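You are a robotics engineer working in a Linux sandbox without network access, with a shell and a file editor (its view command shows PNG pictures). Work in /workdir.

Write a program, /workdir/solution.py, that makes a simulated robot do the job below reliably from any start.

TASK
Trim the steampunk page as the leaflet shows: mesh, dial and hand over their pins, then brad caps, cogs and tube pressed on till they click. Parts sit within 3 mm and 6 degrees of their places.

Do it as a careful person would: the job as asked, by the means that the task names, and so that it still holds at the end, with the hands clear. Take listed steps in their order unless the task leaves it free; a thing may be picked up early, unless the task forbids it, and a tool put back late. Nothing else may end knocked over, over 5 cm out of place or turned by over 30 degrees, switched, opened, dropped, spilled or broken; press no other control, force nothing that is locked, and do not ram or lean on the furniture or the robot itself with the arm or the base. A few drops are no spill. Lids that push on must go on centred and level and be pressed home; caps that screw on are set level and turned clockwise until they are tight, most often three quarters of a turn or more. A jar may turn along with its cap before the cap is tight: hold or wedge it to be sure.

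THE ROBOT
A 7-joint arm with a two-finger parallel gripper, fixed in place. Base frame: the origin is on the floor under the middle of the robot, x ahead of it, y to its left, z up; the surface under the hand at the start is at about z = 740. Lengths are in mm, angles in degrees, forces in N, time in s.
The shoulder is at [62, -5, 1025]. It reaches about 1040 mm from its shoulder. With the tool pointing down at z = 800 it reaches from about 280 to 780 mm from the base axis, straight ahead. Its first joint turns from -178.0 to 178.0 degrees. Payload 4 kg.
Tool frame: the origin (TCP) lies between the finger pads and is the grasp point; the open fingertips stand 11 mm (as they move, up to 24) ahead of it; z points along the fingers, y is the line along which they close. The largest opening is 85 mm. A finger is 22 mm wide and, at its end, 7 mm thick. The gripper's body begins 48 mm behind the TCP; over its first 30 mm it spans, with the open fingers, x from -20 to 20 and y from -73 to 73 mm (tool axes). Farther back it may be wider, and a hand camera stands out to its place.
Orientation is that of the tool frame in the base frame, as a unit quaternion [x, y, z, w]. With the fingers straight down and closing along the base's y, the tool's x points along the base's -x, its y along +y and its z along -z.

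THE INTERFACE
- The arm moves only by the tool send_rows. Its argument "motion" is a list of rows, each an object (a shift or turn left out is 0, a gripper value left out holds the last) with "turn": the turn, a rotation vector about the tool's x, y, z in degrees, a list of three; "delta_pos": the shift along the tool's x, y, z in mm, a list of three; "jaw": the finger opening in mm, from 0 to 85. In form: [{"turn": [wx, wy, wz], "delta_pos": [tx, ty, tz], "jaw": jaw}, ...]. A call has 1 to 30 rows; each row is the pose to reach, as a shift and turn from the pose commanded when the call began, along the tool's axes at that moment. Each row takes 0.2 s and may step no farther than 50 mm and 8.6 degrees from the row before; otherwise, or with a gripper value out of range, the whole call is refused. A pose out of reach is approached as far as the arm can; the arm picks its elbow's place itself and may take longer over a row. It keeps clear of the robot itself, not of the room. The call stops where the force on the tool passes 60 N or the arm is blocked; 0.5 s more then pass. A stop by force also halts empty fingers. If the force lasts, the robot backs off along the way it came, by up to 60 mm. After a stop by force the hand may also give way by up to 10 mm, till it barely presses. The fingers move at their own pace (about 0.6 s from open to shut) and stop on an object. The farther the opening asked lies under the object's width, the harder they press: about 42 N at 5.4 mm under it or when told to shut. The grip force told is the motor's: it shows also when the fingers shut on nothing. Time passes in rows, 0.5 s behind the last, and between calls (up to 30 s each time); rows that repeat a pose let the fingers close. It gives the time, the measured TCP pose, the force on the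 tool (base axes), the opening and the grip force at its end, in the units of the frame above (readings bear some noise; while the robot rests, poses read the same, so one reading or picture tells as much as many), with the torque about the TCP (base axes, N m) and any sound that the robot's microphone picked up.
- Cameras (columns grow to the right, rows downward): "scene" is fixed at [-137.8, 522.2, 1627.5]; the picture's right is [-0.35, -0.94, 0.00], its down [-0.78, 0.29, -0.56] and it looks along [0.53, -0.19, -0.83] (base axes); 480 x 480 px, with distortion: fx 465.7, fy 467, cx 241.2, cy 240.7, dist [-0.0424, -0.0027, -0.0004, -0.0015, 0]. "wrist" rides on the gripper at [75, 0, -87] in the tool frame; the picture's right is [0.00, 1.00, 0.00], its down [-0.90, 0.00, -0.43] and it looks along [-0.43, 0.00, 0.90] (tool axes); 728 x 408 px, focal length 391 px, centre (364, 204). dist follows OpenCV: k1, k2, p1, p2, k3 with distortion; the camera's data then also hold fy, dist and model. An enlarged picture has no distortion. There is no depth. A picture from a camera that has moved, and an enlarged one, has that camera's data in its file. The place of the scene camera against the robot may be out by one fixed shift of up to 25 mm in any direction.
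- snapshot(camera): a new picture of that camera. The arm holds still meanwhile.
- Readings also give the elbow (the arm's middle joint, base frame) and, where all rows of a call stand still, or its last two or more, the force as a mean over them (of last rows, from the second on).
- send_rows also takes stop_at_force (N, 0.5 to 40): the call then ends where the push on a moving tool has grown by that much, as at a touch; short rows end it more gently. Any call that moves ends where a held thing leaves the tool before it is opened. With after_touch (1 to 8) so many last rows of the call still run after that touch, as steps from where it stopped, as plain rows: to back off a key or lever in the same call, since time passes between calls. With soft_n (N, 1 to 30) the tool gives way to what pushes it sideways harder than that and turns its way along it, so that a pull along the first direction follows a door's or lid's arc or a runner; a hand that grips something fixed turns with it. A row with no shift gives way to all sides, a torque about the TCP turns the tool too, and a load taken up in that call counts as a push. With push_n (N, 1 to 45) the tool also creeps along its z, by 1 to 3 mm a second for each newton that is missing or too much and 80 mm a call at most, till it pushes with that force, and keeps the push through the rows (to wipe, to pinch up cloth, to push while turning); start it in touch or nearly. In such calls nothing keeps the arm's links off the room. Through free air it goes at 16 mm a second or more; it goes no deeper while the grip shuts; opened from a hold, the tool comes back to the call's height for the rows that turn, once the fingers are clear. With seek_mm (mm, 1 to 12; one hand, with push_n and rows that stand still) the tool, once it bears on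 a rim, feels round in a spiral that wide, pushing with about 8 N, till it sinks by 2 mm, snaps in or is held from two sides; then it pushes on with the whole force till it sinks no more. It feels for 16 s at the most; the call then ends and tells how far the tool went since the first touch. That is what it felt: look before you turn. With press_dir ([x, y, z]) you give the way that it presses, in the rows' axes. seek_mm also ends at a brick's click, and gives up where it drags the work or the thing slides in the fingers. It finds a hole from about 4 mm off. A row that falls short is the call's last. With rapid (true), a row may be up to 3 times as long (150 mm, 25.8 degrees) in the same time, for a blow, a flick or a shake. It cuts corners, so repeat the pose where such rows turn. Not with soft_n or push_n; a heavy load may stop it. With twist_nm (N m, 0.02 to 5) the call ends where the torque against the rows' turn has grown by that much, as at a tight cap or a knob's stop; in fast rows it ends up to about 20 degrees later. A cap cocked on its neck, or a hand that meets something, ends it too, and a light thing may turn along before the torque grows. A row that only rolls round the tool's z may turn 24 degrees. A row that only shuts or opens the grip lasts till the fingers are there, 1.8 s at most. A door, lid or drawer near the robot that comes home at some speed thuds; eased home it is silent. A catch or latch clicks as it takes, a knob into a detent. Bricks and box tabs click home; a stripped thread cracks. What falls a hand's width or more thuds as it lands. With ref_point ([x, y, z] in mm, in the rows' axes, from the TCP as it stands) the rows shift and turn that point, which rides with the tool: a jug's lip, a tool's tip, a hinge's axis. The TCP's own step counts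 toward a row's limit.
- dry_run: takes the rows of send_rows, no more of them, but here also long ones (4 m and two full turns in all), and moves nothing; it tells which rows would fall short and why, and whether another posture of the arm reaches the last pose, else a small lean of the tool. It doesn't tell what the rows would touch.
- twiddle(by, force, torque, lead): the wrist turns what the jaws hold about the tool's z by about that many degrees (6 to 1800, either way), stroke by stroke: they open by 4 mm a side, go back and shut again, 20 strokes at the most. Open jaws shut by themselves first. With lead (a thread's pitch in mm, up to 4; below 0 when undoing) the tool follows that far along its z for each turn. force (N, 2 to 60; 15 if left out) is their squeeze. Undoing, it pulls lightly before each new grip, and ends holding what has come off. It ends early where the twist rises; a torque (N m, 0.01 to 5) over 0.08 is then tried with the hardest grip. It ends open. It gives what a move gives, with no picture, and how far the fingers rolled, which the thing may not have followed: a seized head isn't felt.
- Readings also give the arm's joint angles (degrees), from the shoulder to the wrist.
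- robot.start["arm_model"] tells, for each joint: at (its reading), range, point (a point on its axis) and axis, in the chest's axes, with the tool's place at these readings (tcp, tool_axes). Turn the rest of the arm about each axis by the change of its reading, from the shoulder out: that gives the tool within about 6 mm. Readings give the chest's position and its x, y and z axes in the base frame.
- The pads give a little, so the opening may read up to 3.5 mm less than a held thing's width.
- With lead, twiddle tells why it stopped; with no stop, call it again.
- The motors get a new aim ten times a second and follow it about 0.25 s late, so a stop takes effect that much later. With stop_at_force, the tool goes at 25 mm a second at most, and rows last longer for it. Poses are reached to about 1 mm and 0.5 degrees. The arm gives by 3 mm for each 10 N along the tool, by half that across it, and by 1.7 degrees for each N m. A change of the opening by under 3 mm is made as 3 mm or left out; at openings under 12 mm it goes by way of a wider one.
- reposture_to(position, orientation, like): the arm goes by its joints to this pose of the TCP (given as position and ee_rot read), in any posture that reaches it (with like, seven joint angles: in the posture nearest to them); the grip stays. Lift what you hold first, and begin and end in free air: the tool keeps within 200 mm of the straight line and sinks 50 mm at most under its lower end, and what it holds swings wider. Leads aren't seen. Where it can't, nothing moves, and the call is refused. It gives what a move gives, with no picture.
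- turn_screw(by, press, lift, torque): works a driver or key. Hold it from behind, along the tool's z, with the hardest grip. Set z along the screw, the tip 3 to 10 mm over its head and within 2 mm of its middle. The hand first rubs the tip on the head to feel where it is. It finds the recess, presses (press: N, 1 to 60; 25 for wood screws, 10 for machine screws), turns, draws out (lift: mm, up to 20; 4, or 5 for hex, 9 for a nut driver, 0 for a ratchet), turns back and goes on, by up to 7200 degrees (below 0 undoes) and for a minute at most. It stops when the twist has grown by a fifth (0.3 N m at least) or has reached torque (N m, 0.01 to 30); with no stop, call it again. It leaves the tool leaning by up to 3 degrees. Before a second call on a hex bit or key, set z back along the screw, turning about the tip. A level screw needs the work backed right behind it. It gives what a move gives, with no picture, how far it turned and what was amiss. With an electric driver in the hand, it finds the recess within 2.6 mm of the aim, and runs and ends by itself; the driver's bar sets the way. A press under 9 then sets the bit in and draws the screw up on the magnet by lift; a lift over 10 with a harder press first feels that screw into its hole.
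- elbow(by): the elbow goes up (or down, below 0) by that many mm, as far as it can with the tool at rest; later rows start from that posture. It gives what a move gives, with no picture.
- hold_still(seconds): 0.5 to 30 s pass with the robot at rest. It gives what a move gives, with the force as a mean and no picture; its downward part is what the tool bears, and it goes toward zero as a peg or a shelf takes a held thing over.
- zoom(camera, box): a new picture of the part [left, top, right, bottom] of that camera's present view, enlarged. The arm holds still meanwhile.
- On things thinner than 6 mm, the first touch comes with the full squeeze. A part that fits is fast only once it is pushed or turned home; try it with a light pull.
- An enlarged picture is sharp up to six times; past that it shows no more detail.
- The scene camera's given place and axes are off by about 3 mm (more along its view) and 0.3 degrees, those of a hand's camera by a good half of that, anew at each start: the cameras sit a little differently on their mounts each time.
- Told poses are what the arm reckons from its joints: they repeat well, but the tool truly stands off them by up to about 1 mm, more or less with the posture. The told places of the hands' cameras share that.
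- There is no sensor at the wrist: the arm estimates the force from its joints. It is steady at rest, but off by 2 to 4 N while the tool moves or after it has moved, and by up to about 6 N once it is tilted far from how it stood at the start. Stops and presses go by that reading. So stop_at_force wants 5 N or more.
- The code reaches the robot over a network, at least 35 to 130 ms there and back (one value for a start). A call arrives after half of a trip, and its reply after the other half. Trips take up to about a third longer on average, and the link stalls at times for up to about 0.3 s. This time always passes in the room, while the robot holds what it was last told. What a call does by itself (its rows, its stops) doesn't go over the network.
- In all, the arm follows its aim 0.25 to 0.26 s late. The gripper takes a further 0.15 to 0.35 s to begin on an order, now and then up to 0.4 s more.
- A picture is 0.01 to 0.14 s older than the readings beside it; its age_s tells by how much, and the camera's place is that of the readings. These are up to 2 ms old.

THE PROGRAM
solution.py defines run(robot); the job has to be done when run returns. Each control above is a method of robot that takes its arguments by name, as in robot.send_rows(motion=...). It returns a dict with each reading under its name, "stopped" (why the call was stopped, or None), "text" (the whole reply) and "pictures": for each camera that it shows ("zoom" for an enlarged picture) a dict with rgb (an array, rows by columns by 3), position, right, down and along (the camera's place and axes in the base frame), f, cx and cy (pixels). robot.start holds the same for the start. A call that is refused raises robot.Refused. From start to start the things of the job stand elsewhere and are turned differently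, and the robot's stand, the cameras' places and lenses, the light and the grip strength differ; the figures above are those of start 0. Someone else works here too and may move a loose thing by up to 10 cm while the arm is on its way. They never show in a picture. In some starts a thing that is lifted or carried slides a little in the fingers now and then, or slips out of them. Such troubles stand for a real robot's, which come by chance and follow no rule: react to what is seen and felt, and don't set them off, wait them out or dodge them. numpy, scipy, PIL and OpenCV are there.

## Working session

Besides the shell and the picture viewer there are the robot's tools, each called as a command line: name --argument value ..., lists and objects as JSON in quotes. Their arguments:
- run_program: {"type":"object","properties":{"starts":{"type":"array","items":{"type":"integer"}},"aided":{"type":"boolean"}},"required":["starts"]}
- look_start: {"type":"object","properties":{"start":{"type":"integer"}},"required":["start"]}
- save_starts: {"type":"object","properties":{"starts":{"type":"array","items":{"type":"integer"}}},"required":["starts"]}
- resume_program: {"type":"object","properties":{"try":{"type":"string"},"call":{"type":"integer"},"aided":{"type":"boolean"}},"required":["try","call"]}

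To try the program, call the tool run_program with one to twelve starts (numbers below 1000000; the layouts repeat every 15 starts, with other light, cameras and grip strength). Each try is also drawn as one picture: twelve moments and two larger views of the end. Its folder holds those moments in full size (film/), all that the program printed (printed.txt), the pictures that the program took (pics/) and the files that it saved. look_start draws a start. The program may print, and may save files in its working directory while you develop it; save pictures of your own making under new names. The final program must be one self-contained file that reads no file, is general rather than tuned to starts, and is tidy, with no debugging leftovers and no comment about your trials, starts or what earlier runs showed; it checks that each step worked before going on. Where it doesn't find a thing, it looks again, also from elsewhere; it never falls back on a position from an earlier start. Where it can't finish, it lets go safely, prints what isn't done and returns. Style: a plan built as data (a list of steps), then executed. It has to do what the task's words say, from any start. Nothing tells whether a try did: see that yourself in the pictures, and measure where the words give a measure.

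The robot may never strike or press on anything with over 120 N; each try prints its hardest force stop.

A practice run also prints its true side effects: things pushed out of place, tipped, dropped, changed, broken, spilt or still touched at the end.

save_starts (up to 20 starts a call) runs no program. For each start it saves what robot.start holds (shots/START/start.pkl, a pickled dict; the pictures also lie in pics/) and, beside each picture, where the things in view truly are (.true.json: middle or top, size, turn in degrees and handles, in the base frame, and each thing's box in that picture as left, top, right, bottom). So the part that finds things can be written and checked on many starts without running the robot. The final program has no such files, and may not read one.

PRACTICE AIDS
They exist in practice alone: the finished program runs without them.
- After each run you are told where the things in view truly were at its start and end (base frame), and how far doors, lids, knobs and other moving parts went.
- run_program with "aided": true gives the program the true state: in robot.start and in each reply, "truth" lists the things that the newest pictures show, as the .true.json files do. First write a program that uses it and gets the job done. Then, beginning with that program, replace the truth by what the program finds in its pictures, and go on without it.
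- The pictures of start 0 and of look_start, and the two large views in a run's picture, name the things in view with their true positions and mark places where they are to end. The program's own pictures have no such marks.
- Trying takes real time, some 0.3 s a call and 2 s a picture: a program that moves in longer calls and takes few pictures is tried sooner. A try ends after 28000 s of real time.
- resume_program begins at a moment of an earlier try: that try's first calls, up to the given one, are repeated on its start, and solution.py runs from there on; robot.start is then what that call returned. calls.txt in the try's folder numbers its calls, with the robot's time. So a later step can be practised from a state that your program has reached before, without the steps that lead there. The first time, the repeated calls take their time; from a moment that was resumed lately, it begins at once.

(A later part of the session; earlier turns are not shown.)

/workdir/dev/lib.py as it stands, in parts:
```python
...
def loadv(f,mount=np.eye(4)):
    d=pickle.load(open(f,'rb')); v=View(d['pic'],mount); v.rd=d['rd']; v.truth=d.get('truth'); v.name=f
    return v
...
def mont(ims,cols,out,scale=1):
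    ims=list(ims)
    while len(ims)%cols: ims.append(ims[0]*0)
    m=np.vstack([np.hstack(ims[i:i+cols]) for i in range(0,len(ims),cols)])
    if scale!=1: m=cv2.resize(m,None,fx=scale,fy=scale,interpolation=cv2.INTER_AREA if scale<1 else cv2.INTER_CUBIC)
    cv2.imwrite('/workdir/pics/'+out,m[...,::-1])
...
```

```bash
cd /workdir; cat dev/vis.py dev/models.py dev/lib.py
```

```text
def nudge(x):
    """The pose for a shift (mm) and a rotation vector (degrees)."""
    return pose(Rot.from_rotvec(x[3:6], degrees=True).as_matrix(), x[:3])


def offset(A, B):
    """Shift and rotation vector from pose A to pose B, in A's axes."""
    D = np.linalg.inv(A) @ B
    return np.r_[D[:3, 3], Rot.from_matrix(D[:3, :3]).as_rotvec(degrees=True)]


def unit(v):
    return v / (np.linalg.norm(v, axis=-1, keepdims=True) + 1e-12)


def polar(radius, degrees):
    a = np.radians(degrees)
    return np.stack([radius * np.cos(a), radius * np.sin(a)], -1)


def circle(radius, centre=(0, 0)):
    return polar(radius, np.arange(0, 360, 5.0)) + centre


def box(width, depth, centre=(0, 0), corner=0.0):
    out = []
    for k, sign in enumerate([(1, 1), (-1, 1), (-1, -1), (1, -1)]):
        arc = polar(corner, 90 * k + np.linspace(0, 90, 5 if corner else 1))
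        out.append(arc + np.array(sign) * (width / 2 - corner, depth / 2 - corner))
    return np.vstack(out) + centre


def gear(teeth, tip, root, phase=0.26, wider=0.0):
    at = (np.arange(teeth)[:, None] + phase + np.array([-.26, -.12, .12, .26, .5])) * 360 / teeth
    at += np.degrees(wider / tip) * np.array([-1, -1, 1, 1, 0])
    return polar(np.array([root, tip, tip, root, root]), at).reshape(-1, 2)


def windows(spokes, inner, outer, width, phase=0.0):
    out = []
    for k in range(spokes):
        arcs = []
        for r in (outer, inner):
            gap = np.degrees(np.arcsin(width / 2 / r))
            arcs.append(polar(r, phase + k * 360 / spokes + np.linspace(gap, 360 / spokes - gap, 9)))
        out.append(np.vstack([arcs[0], arcs[1][::-1]]))
    return out


class Shape:
    """A rigid thing as the edges that a camera may see and the space that it fills."""
    CELL = 0.25

    def __init__(self, step):
        self.step = step
        self.marks = np.zeros((0, 7))
        self.barrels, self.slabs, self.cells = [], [], None

    def line(self, outline, z, shade=0, closed=True):
        """An edge at the height z; shade is 1 where its inside is darker, -1 where lighter."""
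        p = np.vstack([outline, outline[:1]]) if closed else np.asarray(outline, float)
        run = np.r_[0, np.cumsum(np.linalg.norm(np.diff(p, axis=0), axis=1))]
        n = max(1, round(run[-1] / self.step))
        s = (np.arange(n) + .5) * run[-1] / n
        before, here, after = (np.c_[np.interp(s + d, run, p[:, 0]), np.interp(s + d, run, p[:, 1]), np.full(n, z)]
                               for d in (-.25, 0, .25))
        straight = np.linalg.norm(after - before, axis=1) > 0.48
        self.marks = np.vstack([self.marks, np.c_[here, unit(after - before), np.full(n, shade)][straight]])
        return self

    def plate(self, outlines, z0, z1):
        """A flat piece: its outer outline, then those of its holes."""
        for o in outlines:
            self.line(o, z0).line(o, z1)
        self.slabs.append((outlines, z0, z1))
        return self

    def lathe(self, profile, rings=(), bore=0.0, centre=(0, 0)):
        """A round piece from (radius, height) pairs; rings are the pairs that show as edges."""
        for (r0, z0), (r1, z1) in zip(profile, profile[1:]):
            if r0 == r1:
                self.barrels.append((np.array(centre, float), r0, z0, z1))
            cuts = np.linspace(0, 1, 2 if r0 == r1 else 6)
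            for a, b in zip(cuts, cuts[1:]):
                rim = circle(min(r0 + (r1 - r0) * a, r0 + (r1 - r0) * b), centre)
                self.slabs.append(([rim] + ([circle(bore, centre)] if bore else []), z0 + (z1 - z0) * a, z0 + (z1 - z0) * b))
        for r, z in rings:
            self.line(circle(r, centre), z)
        return self

    def fill(self):
        corners = np.vstack([np.c_[o[0], np.full(len(o[0]), z)] for o, z0, z1 in self.slabs for z in (z0, z1)])
        self.low, self.high = corners.min(0), corners.max(0)
        self.origin = self.low - 2 * self.CELL
        nx, ny, nz = np.ceil((self.high - self.origin) / self.CELL).astype(int) + 3
        self.cells = np.zeros((nz, ny, nx), bool)
        heights = self.origin[2] + np.arange(nz) * self.CELL
        for outlines, z0, z1 in self.slabs:
            mask = np.zeros((ny, nx), np.uint8)
            cv2.fillPoly(mask, [np.round((o - self.origin[:2]) / self.CELL * 16).astype(np.int32) for o in outlines], 1, shift=4)
            self.cells[(heights >= z0 - 1e-6) & (heights <= z1 + 1e-6)] |= mask > 0
        self.cells = ndimage.binary_erosion(self.cells)
        return self

    def inside(self, p):
        i = np.clip(np.round((p - self.origin) / self.CELL).astype(int), 0, np.array(self.cells.shape[::-1]) - 1)
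        return self.cells[i[..., 2], i[..., 1], i[..., 0]]

    def edges(self, eye, every=1):
        """The edge marks (point, direction, shade) that show from the eye, in the thing's frame."""
        marks = [self.marks]
        for centre, r, z0, z1 in self.barrels:
            d = eye[:2] - centre
            if np.hypot(*d) > 3 * r:
                for side in (-1, 1):
                    x, y = centre + polar(r, np.degrees(math.atan2(d[1], d[0]) + side * math.acos(r / np.hypot(*d))))
                    marks += [[x, y, z, 0, 0, 1, 0] for z in np.arange(z0 + self.step / 2, z1, self.step)]
        marks = np.vstack(marks)[::every]
        if self.cells is not None:
            marks = marks[~self.inside(marks[:, None, :3] + unit(eye - marks[:, :3])[:, None] * SIGHT[:, None]).any(1)]
        return marks


SIGHT = np.r_[0.4:3:0.4, 3:20:1.0]


class View:
    """A picture and the pose of its camera."""

    def __init__(self, pic, mount=np.eye(4)):
        self.rgb = np.ascontiguousarray(pic['rgb'])
        self.told = pose(Rot.from_matrix(np.array([pic['right'], pic['down'], pic['along']]).T).as_matrix(), pic['position'])
        self.T = self.told @ mount
        self.f = np.array([pic['f'], pic.get('fy', pic['f'])], float)
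        self.c = np.array([pic['cx'], pic['cy']], float) - 0.5
        self.size = np.array(self.rgb.shape[1::-1])
        if np.any(pic.get('dist', 0)):
            K = np.array([[self.f[0], 0, self.c[0]], [0, self.f[1], self.c[1]], [0, 0, 1]])
            self.rgb = cv2.undistort(self.rgb, K, np.array(pic['dist'], float))
        self.blocked = np.zeros(self.rgb.shape[:2], np.uint8)
        self.blurs = {}

    def project(self, points, T=None):
        T = self.T if T is None else T
        d = (np.asarray(points, float) - T[:3, 3]) @ T[:3, :3]
        return self.c + self.f * d[..., :2] / np.maximum(d[..., 2:], 1)

    def cast(self, uv, z):
        """Where the pixels' rays meet the level z."""
        uv = np.asarray(uv, float)
        d = np.concatenate([(uv - self.c) / self.f, np.ones(uv.shape[:-1] + (1,))], -1) @ self.T[:3, :3].T
        return self.T[:3, 3] + d * (z - self.T[2, 3]) / np.minimum(d[..., 2:], -1e-3)

    def scale(self, point):
        """Pixels per mm at the point."""
        return self.f[0] / max(1, (point - self.T[:3, 3]) @ self.T[:3, 2])

    def shows(self, uv, margin=2):
        i = np.clip(np.round(uv).astype(int), 0, self.size - 1)
        return ((uv > margin) & (uv < self.size - 1 - margin)).all(-1) & (self.blocked[i[..., 1], i[..., 0]] == 0)

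    def smooth(self, sigma):
        if sigma not in self.blurs:
            self.blurs[sigma] = cv2.GaussianBlur(self.rgb.astype(np.float32), (0, 0), sigma)
        return self.blurs[sigma]

    def sample(self, uv, sigma=1.0):
        flat = np.asarray(uv, np.float32).reshape(len(uv), -1, 2)
        return cv2.remap(self.smooth(sigma), flat, None, cv2.INTER_LINEAR, borderMode=cv2.BORDER_REPLICATE).reshape(np.shape(uv)[:-1] + (3,))

    def outline(self, shape, T, every=1):
        """The shape's edge marks in view at the pose T, their pixels and their normals."""
        marks = shape.edges(apply(np.linalg.inv(T), self.T[:3, 3]), every)
        uv = self.project(apply(T, marks[:, :3]))
        along = unit(self.project(apply(T, marks[:, :3] + 0.1 * marks[:, 3:6])) - uv)
        ok = self.shows(uv)
        return marks[ok], uv[ok], along[ok, ::-1] * (1, -1)

    def match(self, shape, T, reach):
        """For the shape's edge points the picture's edges within reach (pixels) and their weights."""
        marks, uv, normal = self.outline(shape, T)
        points = marks[:, :3]
        if not len(points):
            return points, uv, normal, np.zeros(0)
        step = max(0.5, reach / 10)
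        s = np.arange(-round(reach / step) - 2, round(reach / step) + 3) * step
        side = normal[:, ::-1] * (1, -1)
        line = uv[:, None] + s[:, None] * normal[:, None]
        sigma = 0.8 if reach < 6 else 1.5
        left, mid, right = (self.sample(line + k * sigma * side[:, None], sigma) for k in (-1, 0, 1))
        slope = ((left + mid + right)[:, 2:] - (left + mid + right)[:, :-2]) / (6 * step)
        across = np.linalg.norm(slope, axis=-1)
        along = np.linalg.norm(right - left, axis=-1)[:, 1:-1] / (2 * sigma)
        g, s = across[:, 1:-1], s[2:-2]
        peak = (g >= across[:, :-2]) & (g > across[:, 2:]) & (along[:, 1:-1] < 0.7 * g)
        peak &= slope[:, 1:-1].sum(-1) * marks[:, 6:] <= 0
        strength = g / (g + 4.0)
        k = np.argmax(peak * strength * np.exp(-0.7 * (s / reach) ** 2), 1)
        n = np.arange(len(k))
        a, b, c = across[n, k], across[n, k + 1], across[n, k + 2]
        shift = s[k] + step * np.clip(0.5 * (a - c) / np.minimum(a - 2 * b + c, -1e-6), -1, 1)
        return points, uv + shift[:, None] * normal, normal, peak[n, k] * strength[n, k] ** 2


def fit(shape, views, T, reach=3.0, prior=None, spread=None):
    """The pose near T at which the shape's edges lie on those in the views. reach is how far off
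    T may be (mm); spread says how far (mm, degrees, in the thing's axes) it may differ from prior."""
    prior = T if prior is None else prior
    stiff = 1 / np.array((20, 20, 20, 40, 40, 40) if spread is None else spread, float)
    for mm in [r for r in (6, 4, 2.5, 1.6, 1.0, 0.6) if r <= reach] + [0.4, 0.25]:
        found = []
        for v in views:
            px = max(1.5, mm * v.scale(T[:3, 3]))
            found.append((v, px) + v.match(shape, T, px))
        for _ in range(3):
            H, b = np.diag(stiff ** 2), -stiff ** 2 * offset(prior, T)
            for v, px, points, target, normal, weight in found:
                if not len(points):
                    continue
                C = np.linalg.inv(v.T) @ T
                d = apply(C, points)
                miss = ((v.c + v.f * d[:, :2] / d[:, 2:] - target) * normal).sum(1)
                pull = normal * v.f / d[:, 2:]
                g = np.c_[pull, -(pull * d[:, :2]).sum(1) / d[:, 2]] @ C[:3, :3]
                J = np.c_[g, np.radians(np.cross(points, g))]
                w = weight / (1 + (miss / (0.35 * px)) ** 2) ** 2 / (0.7 * px) ** 2
                H, b = H + J.T @ (J * w[:, None]), b - J.T @ (w * miss)
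            T = T @ nudge(np.linalg.solve(H, b))
    return T


def agreement(shape, views, T):
    """The share of the shape's edges, 0 to 1, that the views show where the pose T puts them."""
    total = count = 0
    for v in views:
        px = max(1.2, 0.25 * v.scale(T[:3, 3]))
        points, target, normal, weight = v.match(shape, T, px)
        total, count = total + np.minimum(1, 2 * weight).sum(), count + len(points)
    return total / max(count, 0.15 * len(shape.marks))
def spin(outline, degrees, centre=(0, 0)):
    return outline @ turn('z', degrees)[:2, :2].T + centre


def page_shape():
    s = Shape(1.5).line(box(187, 251), 0, -1)
    for centre, angle, nx, ny in (((-53.5, 97.45), -4, 6, 4), ((-8.5, -19.5), 7, 5, 4), ((-18.5, -100.5), -3, 7, 4)):
        s.line(spin(box(9 * nx + 1.6, 9 * ny + 1.6), angle, centre), 0, 1)
        for i in range(nx):
            for j in range(ny):
                s.line(spin(box(7.4, 7.4, (9 * i - 4.5 * (nx - 1), 9 * j - 4.5 * (ny - 1))), angle, centre), 0, -1)
    for centre, teeth, tip, root in (((50, -70), 18, 26, 22.6), ((16.4, -36.4), 13, 19, 15.6), ((44.7, -16.6), 9, 13, 10.5)):
        s.line(gear(teeth, tip, root) + centre, 0, 1)
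    for centre, teeth, tip, root in (((6.5, 107.5), 10, 14, 11.3), ((74.5, 20.5), 10, 13, 10.5), ((-71.5, -46.5), 12, 16, 12.8)):
        for side in (-1, 1):
            s.line(gear(teeth, tip + 0.3 * side, root + 0.3 * side, -0.26, 0.3 * side) + centre, 0, side)
    return s


def knob(s, z0, top):
    return s.lathe([(7, z0), (7, top - 2.6), (4, top - .6), (0, top)], [(7, z0), (7, top - 4.5), (7, top - 2.6)])


def cog_shape(teeth, tip, root, spokes=0, inner=0, outer=0, width=0, phase=0, thick=3):
    s = Shape(0.8).plate([gear(teeth, tip, root)] + windows(spokes, inner, outer, width, phase), 0, thick)
    return knob(s, thick, 14).fill()


def cap_shape():
    return knob(Shape(0.6), 0, 12).fill()


def hand_shape(tip=24, neck=16, barb=3.5, w0=2, w1=1.2, thick=2, r=6, bore=2.5, top=8):
    s = Shape(0.6).plate([np.array([(5, -w0), (neck, -w1), (neck, -barb), (tip, 0), (neck, barb), (neck, w1), (5, w0)])], 0, thick)
    return s.lathe([(r, 0), (r, top - .5), (r - .5, top)], [(r, 0), (r, top - .5), (bore, top)], bore).fill()


def dial_shape(r=27.5, face=24.5, ring=23, tick=14.5, bow=6, bowz=(2, 6), top=8, facez=7.9):
    s = Shape(1.0).lathe([(r, 0), (r, top - 1), (r - 1, top)], [(r, 0), (r, top - 1)], 2.5)
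    s.line(circle(face), facez, -1).line(circle(2.5), facez, 1)
    s.line(circle(ring + .2), facez, 1).line(circle(ring - .2), facez, -1)
    for k in range(12):
        s.line(spin(box(ring - tick, 1.3, ((ring + tick) / 2, 0)), 30 * k), facez, 1)
    s.plate([circle(bow, (0, 36)), circle(2.6, (0, 36))], *bowz).plate([box(4, 4, (0, 28.8))], *bowz)
    return s.fill()


def mesh_shape(hole=6.4, thick=2.4, wx=47.6, wy=83.6, corner=1.2):
    holes = [box(hole, hole, (9 * i, 9 * j), corner) for i in range(-2, 3) for j in range(-4, 5)]
    return Shape(2.0).plate([box(wx, wy)] + holes, 0, thick).fill()


def tube_shape(r=7, body=6.6, end=21.5, half=29):
    profile = [(r - 1, -half), (r, 1 - half), (r, -end), (body, -end), (body, end), (r, end), (r, half - 1), (r - 1, half)]
    return Shape(0.8).lathe(profile, [(r, 1 - half), (r, -end), (r, end), (r, half - 1), (r - 1, -half), (r - 1, half)]).fill()
for f in ('head','vis','models'): exec(open(f'/workdir/dev/{f}.py').read())
import glob,sys,os,json
np.set_printoptions(suppress=True,precision=2,linewidth=170)
def loadv(f,mount=np.eye(4)):
    d=pickle.load(open(f,'rb')); v=View(d['pic'],mount); v.rd=d['rd']; v.truth=d.get('truth'); v.name=f
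    return v
def overlay(v,items,k=2,crop=None):
    im=cv2.resize(v.rgb,None,fx=k,fy=k,interpolation=cv2.INTER_CUBIC)
    for (s,T),col in zip(items,[(0,255,0),(0,0,255),(255,0,255)]*20):
        p,uv,n=v.outline(s,T)
        for u,m in zip((uv+.5)*k-.5,n):
            t=m[::-1]*(1,-1)*1.5
            cv2.line(im,tuple(np.round((u-t)*16).astype(int)),tuple(np.round((u+t)*16).astype(int)),col,1,cv2.LINE_AA,4)
    if crop is not None:
        c=((v.project(crop[0])+.5)*k).astype(int); h=crop[1]
        im=cv2.copyMakeBorder(im,2000,2000,2000,2000,0)[np.clip(c[1],-500,2000)+2000-h:,np.clip(c[0],-500,2500)+2000-h:][:2*h,:2*h].copy()
    return im
def mont(ims,cols,out,scale=1):
    ims=list(ims)
    while len(ims)%cols: ims.append(ims[0]*0)
    m=np.vstack([np.hstack(ims[i:i+cols]) for i in range(0,len(ims),cols)])
    if scale!=1: m=cv2.resize(m,None,fx=scale,fy=scale,interpolation=cv2.INTER_AREA if scale<1 else cv2.INTER_CUBIC)
    cv2.imwrite('/workdir/pics/'+out,m[...,::-1])
def calib(views,T,PAGE):
    found=[]
    for v in views:
        Tv=fit(PAGE,[v],T,4,spread=(5,5,3,.5,.5,2))
        p,t,n,w=v.match(PAGE,Tv,2); k=w>.3
        found.append((v,p[k],t[k],n[k]))
    def res(x):
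        r=[x[:6]/(2,2,2,.2,.2,.2),x[9:11]/.05,x[12:]/.15]
        for i,(v,p,t,n) in enumerate(found):
            r.append(((v.project(apply(T@nudge(x[6:12]),p)+x[12+3*i:15+3*i],v.told@nudge(x[:6]))-t)*n).sum(1)/1.)
        return np.concatenate(r)
    s=least_squares(res,np.zeros(12+3*len(views)),loss='soft_l1')
    return s.x[:6],T@nudge(s.x[6:12]),s.x[12:].reshape(-1,3),np.median(abs(s.fun))
def edgescore(s,views,T,sig=1.2):
    tot=0;n=0
    for v in views:
        m,uv,nn=v.outline(s,T)
        if not len(uv): continue
        d=(v.sample(uv+.7*nn,sig)-v.sample(uv-.7*nn,sig))/1.4
        g=np.linalg.norm(d,axis=-1)*(d.sum(-1)*m[:,6]<=0)
        tot+=np.sqrt(g+.5).sum(); n+=len(g)
    return tot/max(n,1)
def tune(fn,par,sets,steps=(.4,.2,.1,.05),spread=(2,2,2,.2,.2,2)):
    par=dict(par); sets=[list(x) for x in sets]
    for st in steps:
        for rep in range(2):
            s=fn(**par)
            for x in sets: x[1]=fit(s,x[0],x[1],.6,spread=spread)
            f=lambda s:sum(edgescore(s,v,T,1.0+st*4) for v,T in sets)
            for k in par:
                c=[(f(fn(**{**par,k:par[k]+d*st})),d) for d in (-2,-1,0,1,2)]
                par[k]=round(par[k]+max(c)[1]*st,3)
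    return par,[x[1] for x in sets]
def desc(T): return f"{T[:3,3]} {Rot.from_matrix(T[:3,:3]).as_euler('xyz',degrees=True)}"
```

View /workdir/start0/pics/000_scene.png

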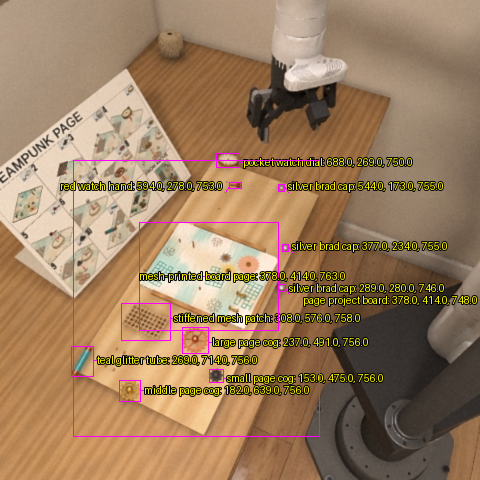

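View /workdir/pics/all_scene.png

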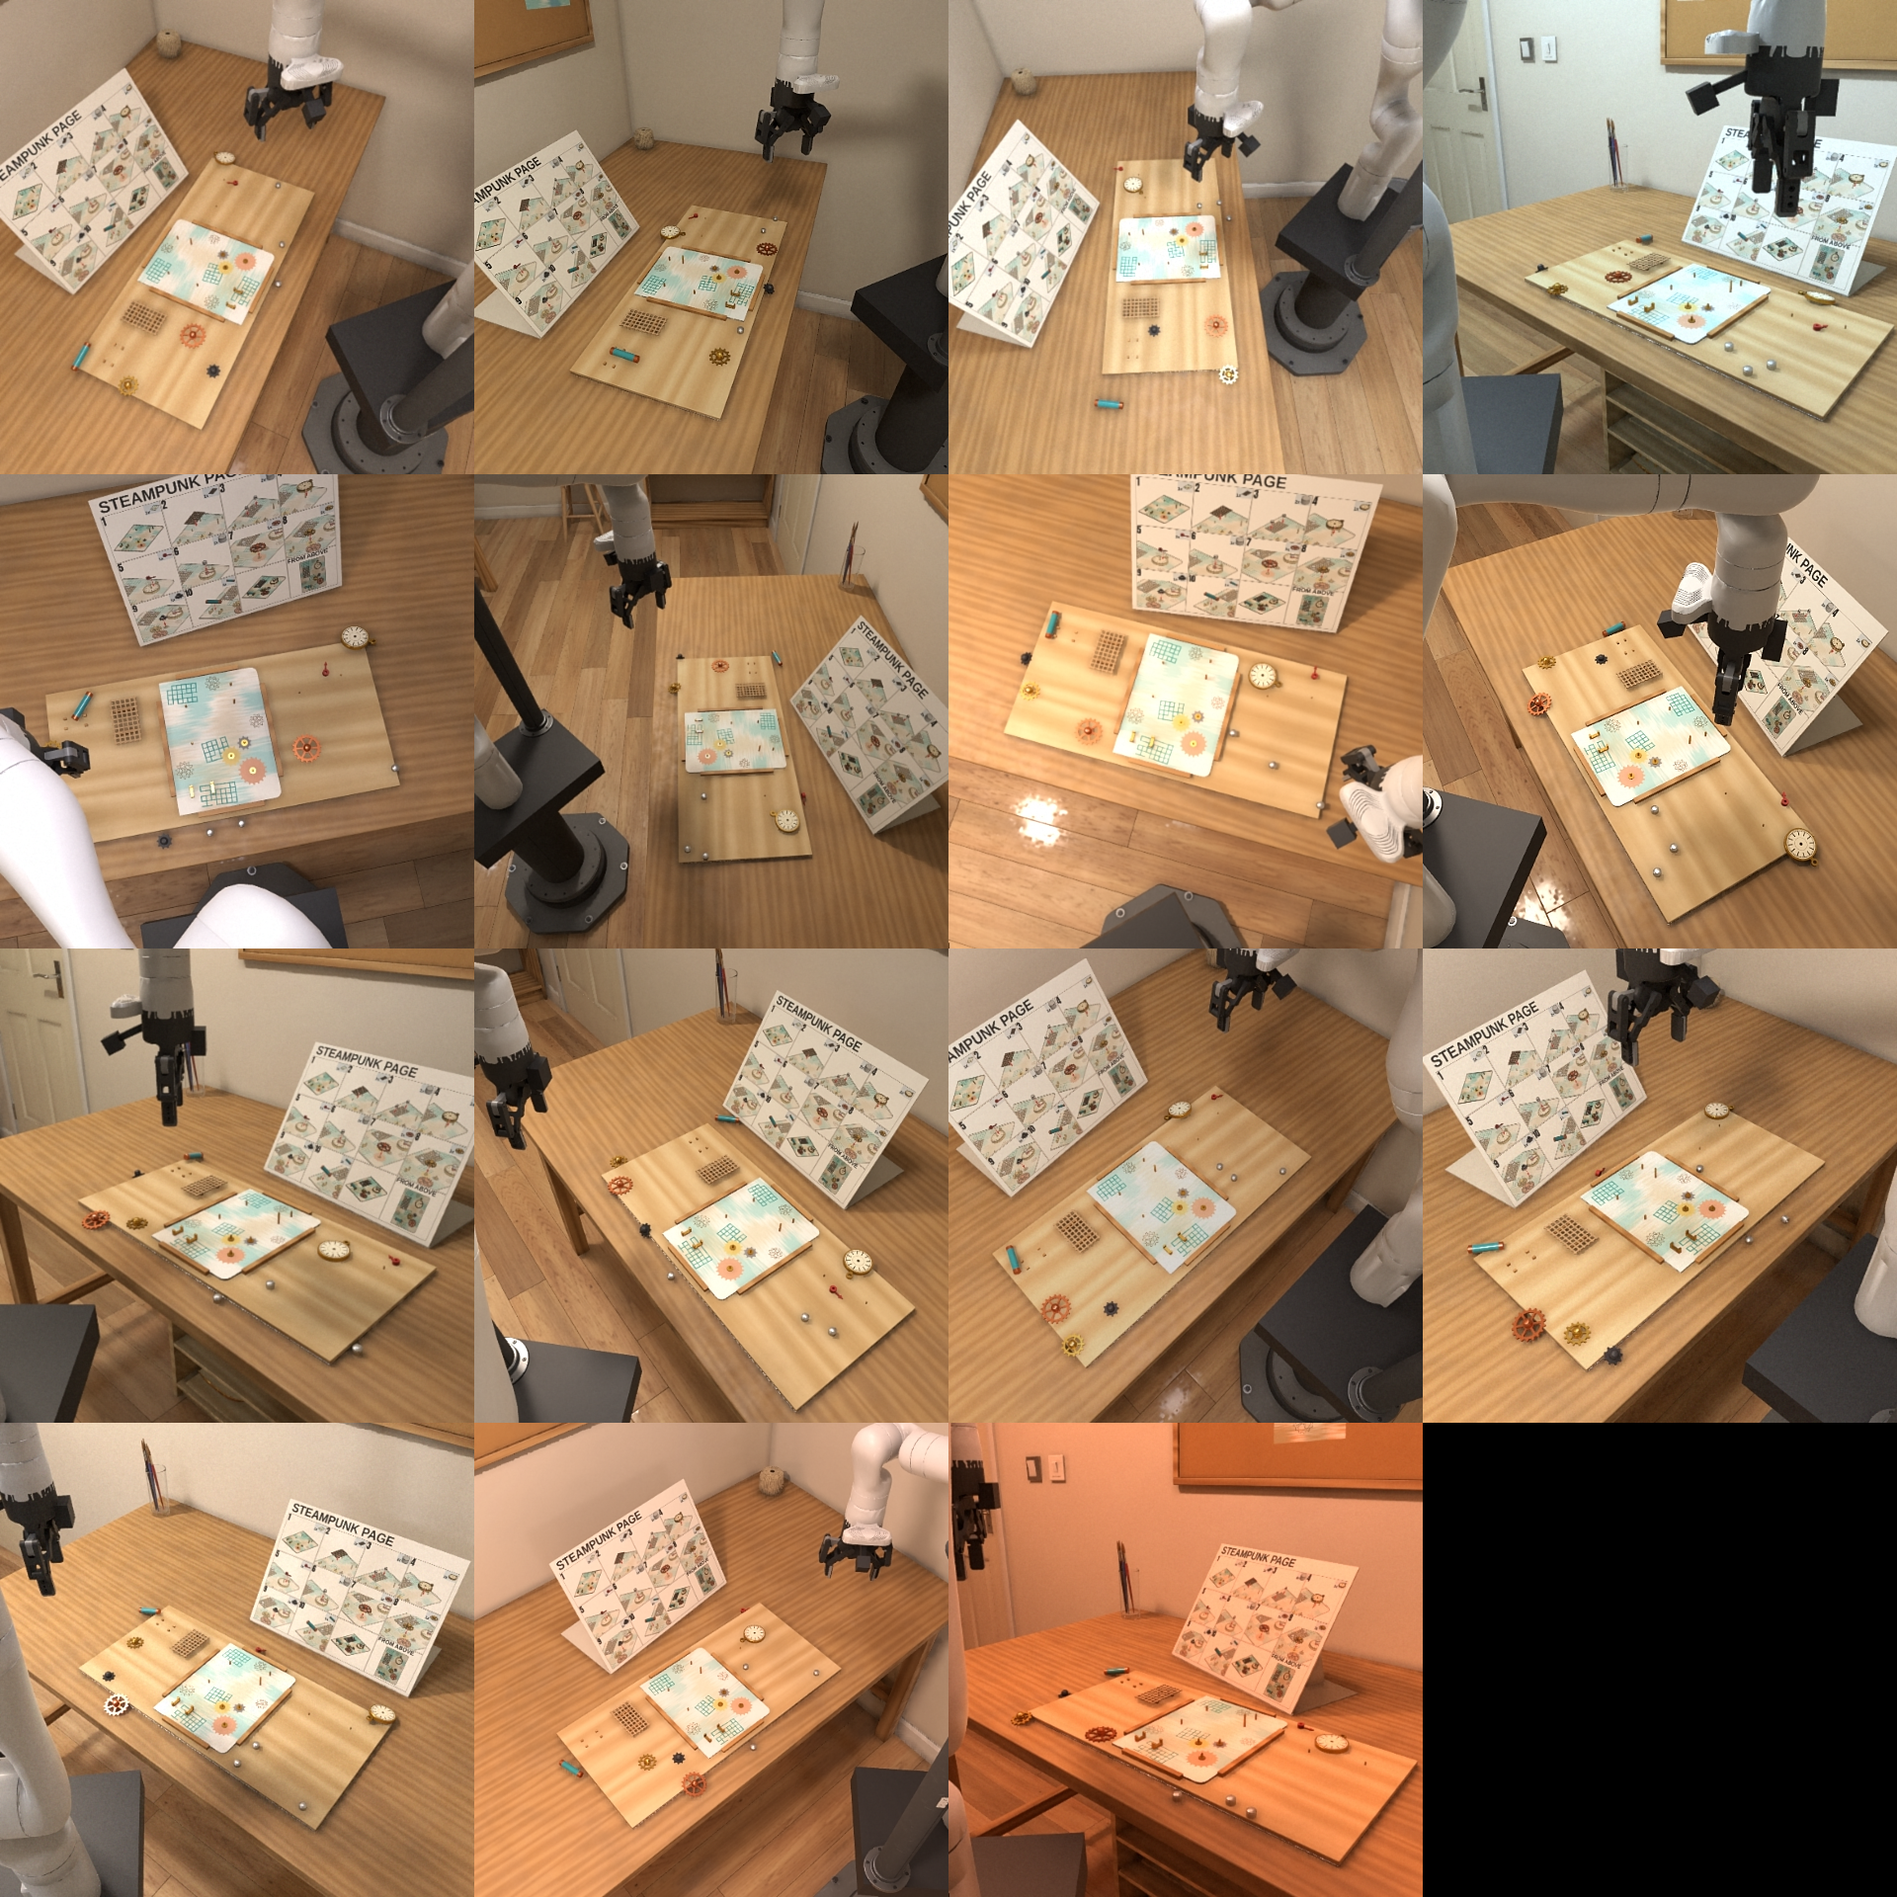

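View /workdir/pics/leaf.png

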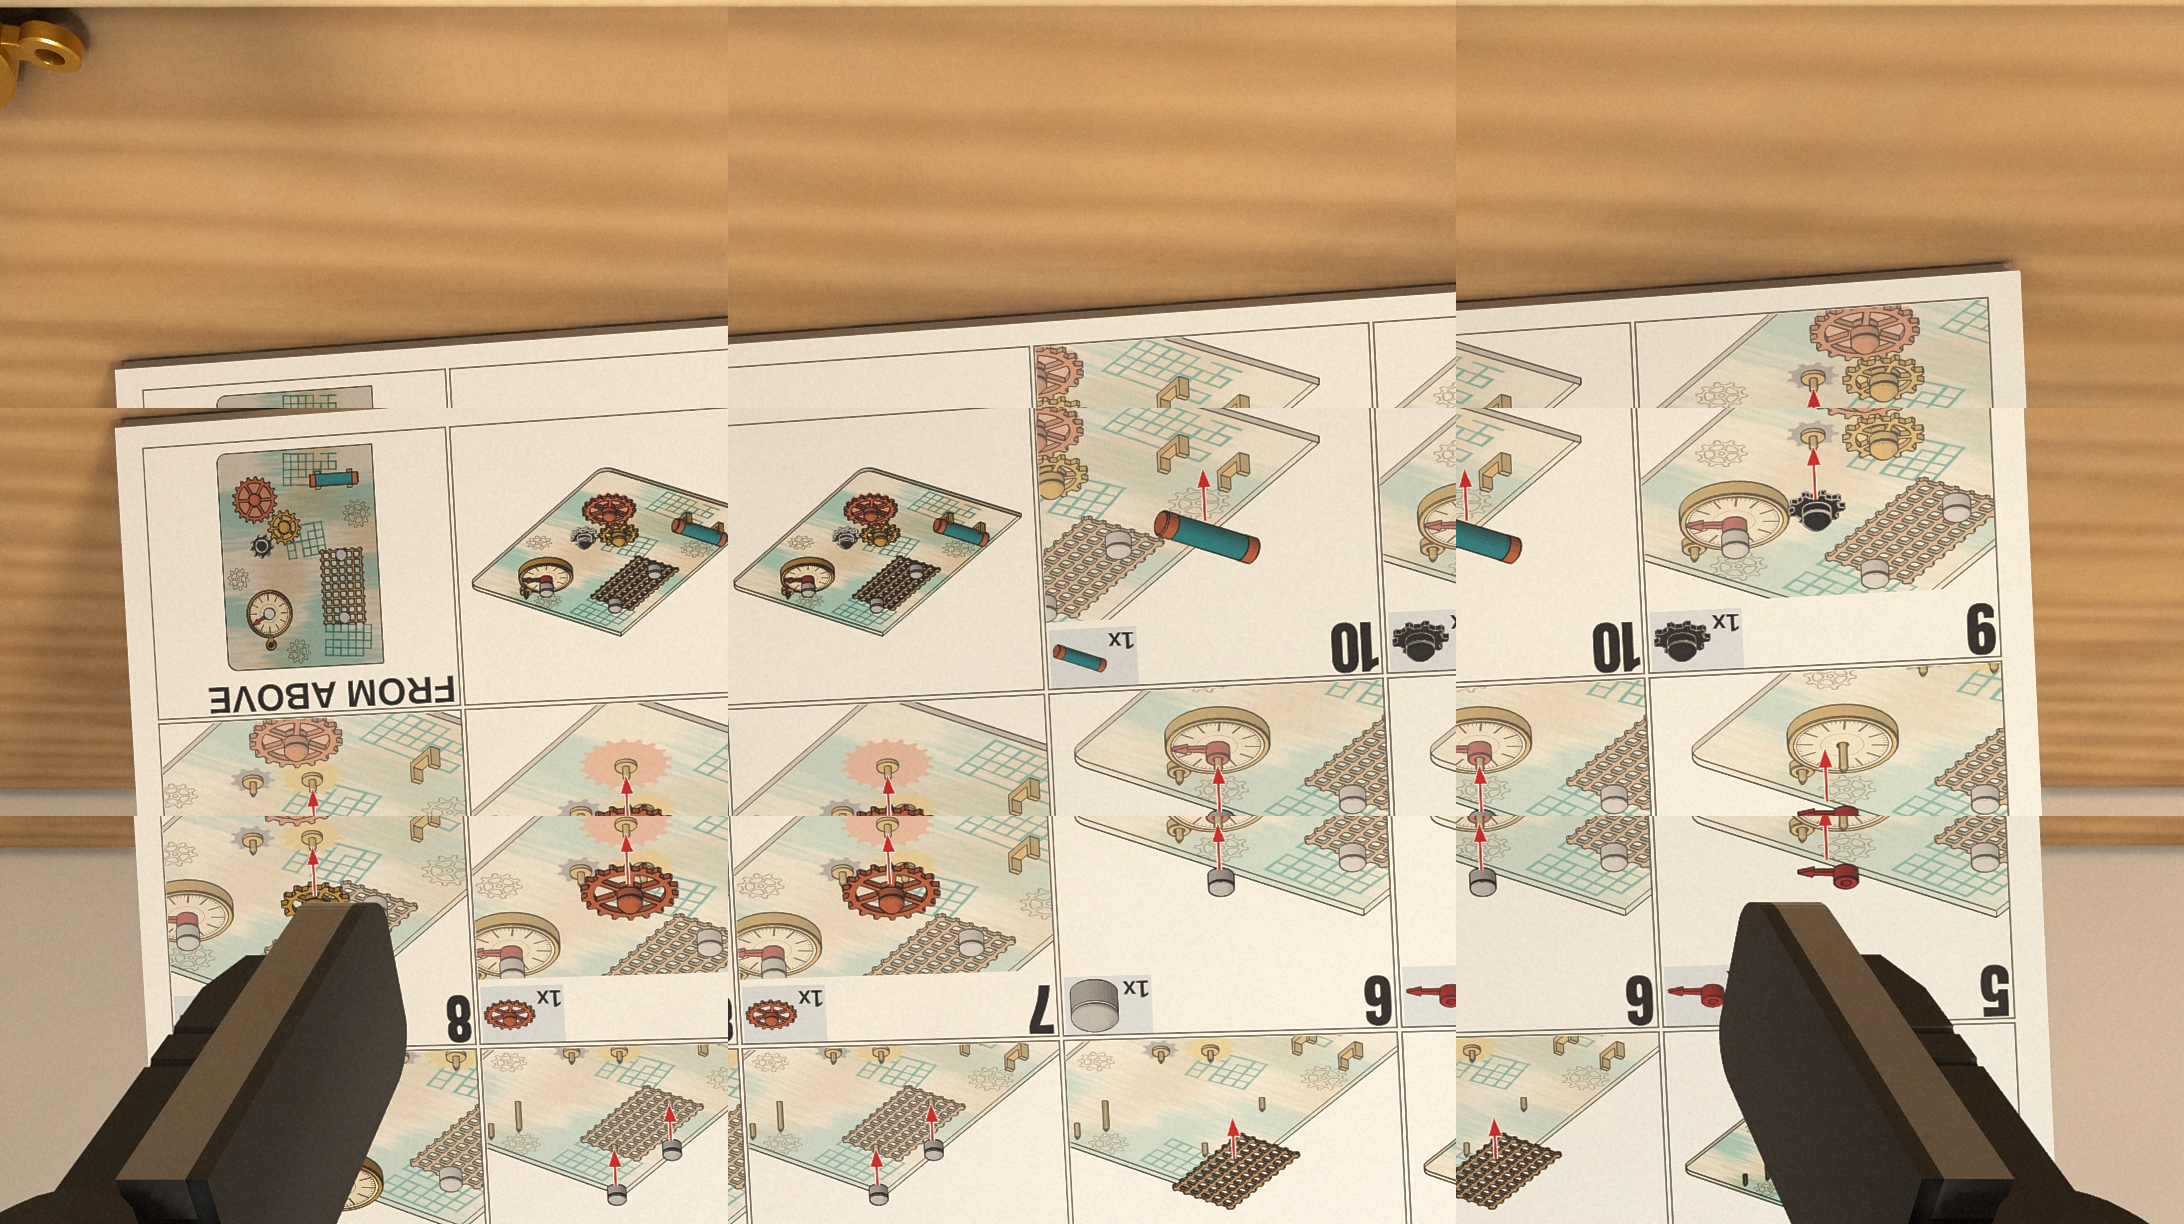

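View /workdir/pics/page_ortho.png

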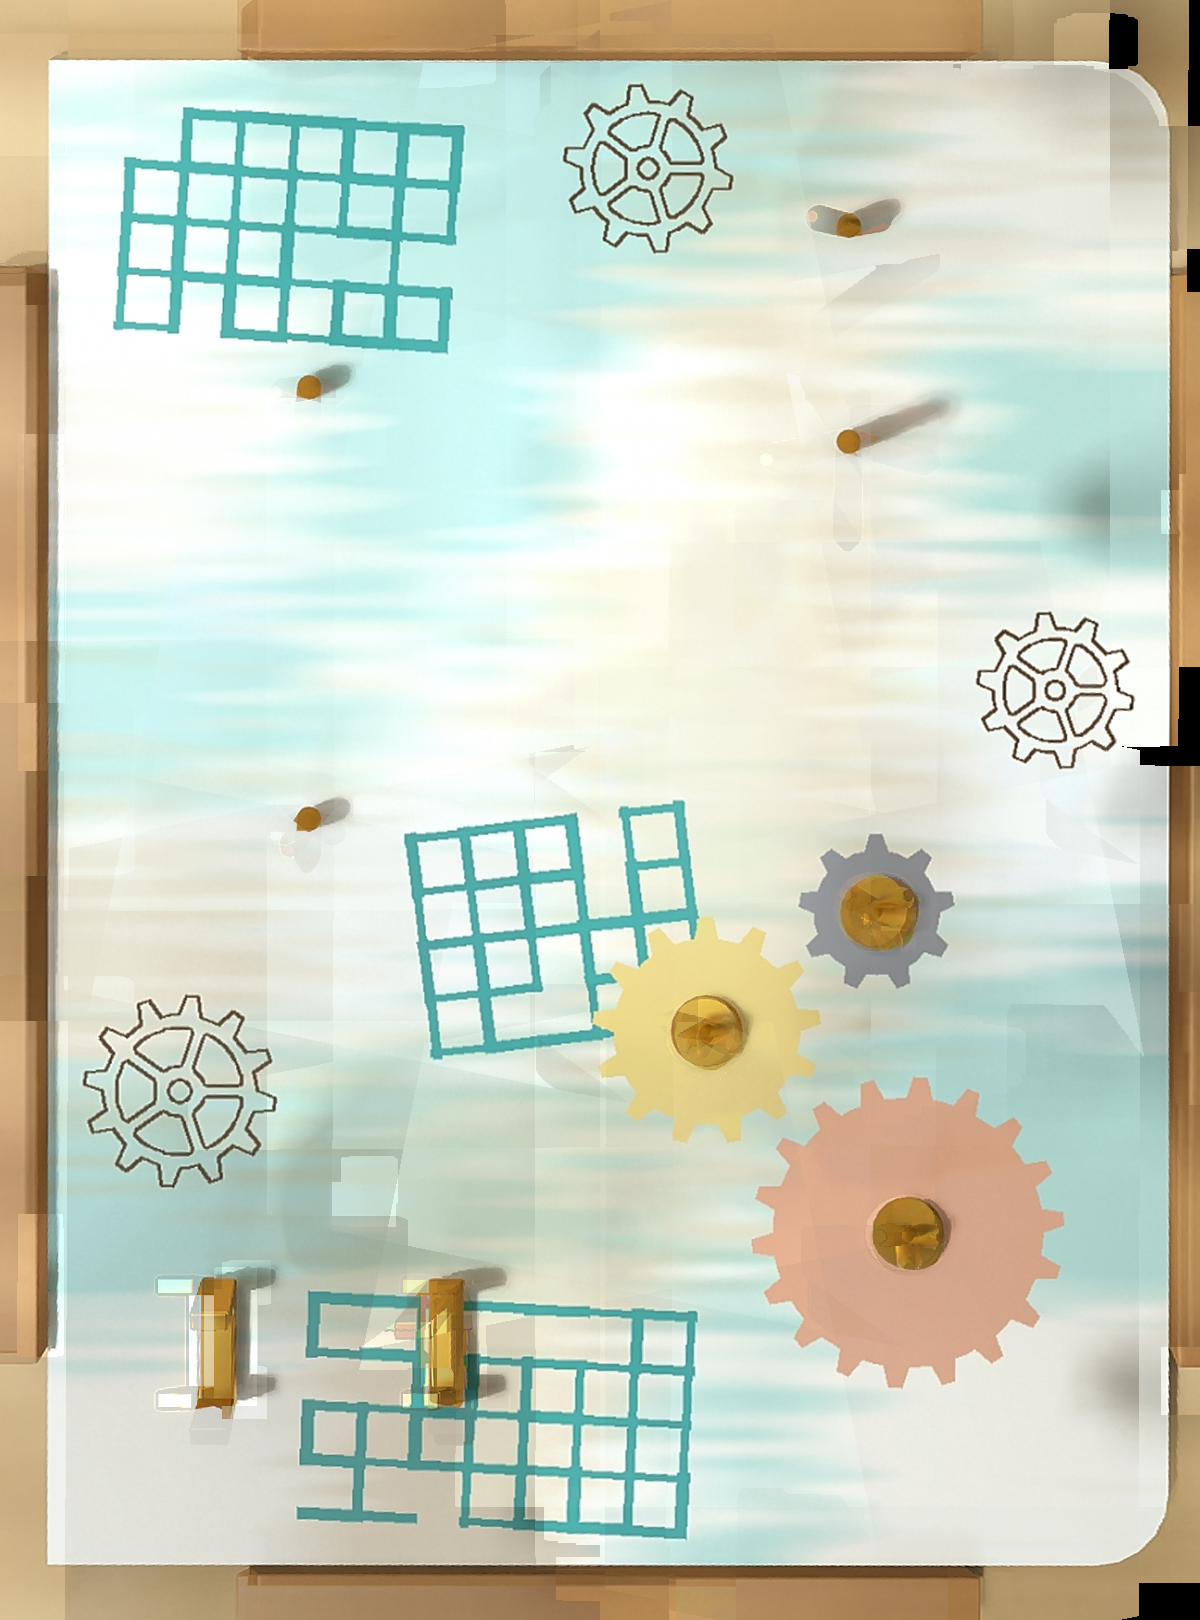

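```bash
cd /workdir; ls runs/005_start3 runs/003_start10 | head -120 | tr '\n' ' '; cat > dev/t1.py <<'E'
exec(open('/workdir/dev/lib.py').read())
vs=[loadv(f) for f in sorted(glob.glob('runs/005_start3/grip*.pkl'))]+[loadv(f'runs/005_start3/{n}.pkl') for n in ('f55','f30','f14')]
print([(v.name,v.rgb.shape,v.rd['gripper_width']) for v in vs])
mont([cv2.resize(v.rgb,(int(v.rgb.shape[1]*408/v.rgb.shape[0]),408)) if v.rgb.shape[1]==728 else cv2.copyMakeBorder(cv2.resize(v.rgb,(408,408)),0,0,0,320,0) for v in vs],2,'m0.png')
E
python dev/t1.py; cat runs/005_start3/calls.txt | head -20
```

```text
runs/003_start10: calls.txt cap.pkl capz.pkl cog.pkl cogz.pkl dial.pkl dialz.pkl film film.png leaf.pkl leafz0.pkl leafz1.pkl leafz2.pkl leafz3.pkl leafz4.pkl leafz5.pkl leafz6.pkl leafz7.pkl leafz8.pkl mesh.pkl meshz.pkl page.pkl pagez.pkl pics printed.txt solution.py tube.pkl tubez.pkl  runs/005_start3: calls.txt f0.pkl f14.pkl f30.pkl f55.pkl f85.pkl film film.png fl0.pkl fl14.pkl fl30.pkl fl55.pkl fl85.pkl fr30.pkl fr55.pkl fr85.pkl grip-45.pkl grip135.pkl grip225.pkl grip65.pkl leaf.pkl leaf0.pkl leaf1.pkl leaf2.pkl leaf3.pkl leaf4.pkl leaf5.pkl leaf6.pkl leaf7.pkl leaf8.pkl pg0.pkl pg1.pkl pg10.pkl pg11.pkl pg12.pkl pg13.pkl pg14.pkl pg15.pkl pg16.pkl pg17.pkl pg2.pkl pg3.pkl pg4.pkl pg5.pkl pg6.pkl pg7.pkl pg8.pkl pg9.pkl pics printed.txt solution.py [('runs/005_start3/grip-45.pkl', (480, 480, 3), 85.3), ('runs/005_start3/grip135.pkl', (480, 480, 3), 85.3), ('runs/005_start3/grip225.pkl', (480, 480, 3), 85.3), ('runs/005_start3/grip65.pkl', (480, 480, 3), 85.3), ('runs/005_start3/f55.pkl', (408, 728, 3), 55.1), ('runs/005_start3/f30.pkl', (408, 728, 3), 29.9), ('runs/005_start3/f14.pkl', (408, 728, 3), 14.0)]
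1 3.6 s reposture_to
2 3.7 s zoom
3 17.0 s reposture_to
4 17.3 s zoom
5 21.7 s reposture_to
6 21.8 s zoom
7 27.1 s reposture_to
8 27.2 s zoom
9 33.5 s reposture_to
10 35.0 s send_rows
11 35.1 s snapshot
12 35.2 s zoom
13 35.4 s zoom
14 37.2 s send_rows
15 37.3 s snapshot
16 37.5 s zoom
17 37.6 s zoom
18 39.6 s send_rows
19 39.7 s snapshot
20 39.9 s zoom
```

save_starts --starts '[15,20,26,41]'

```text
shots/15: start.pkl, pics/000_scene.true.json, pics/000_wrist.true.json
shots/20: start.pkl, pics/000_scene.true.json, pics/000_wrist.true.json
shots/26: start.pkl, pics/000_scene.true.json, pics/000_wrist.true.json
shots/41: start.pkl, pics/000_scene.true.json, pics/000_wrist.true.json
```

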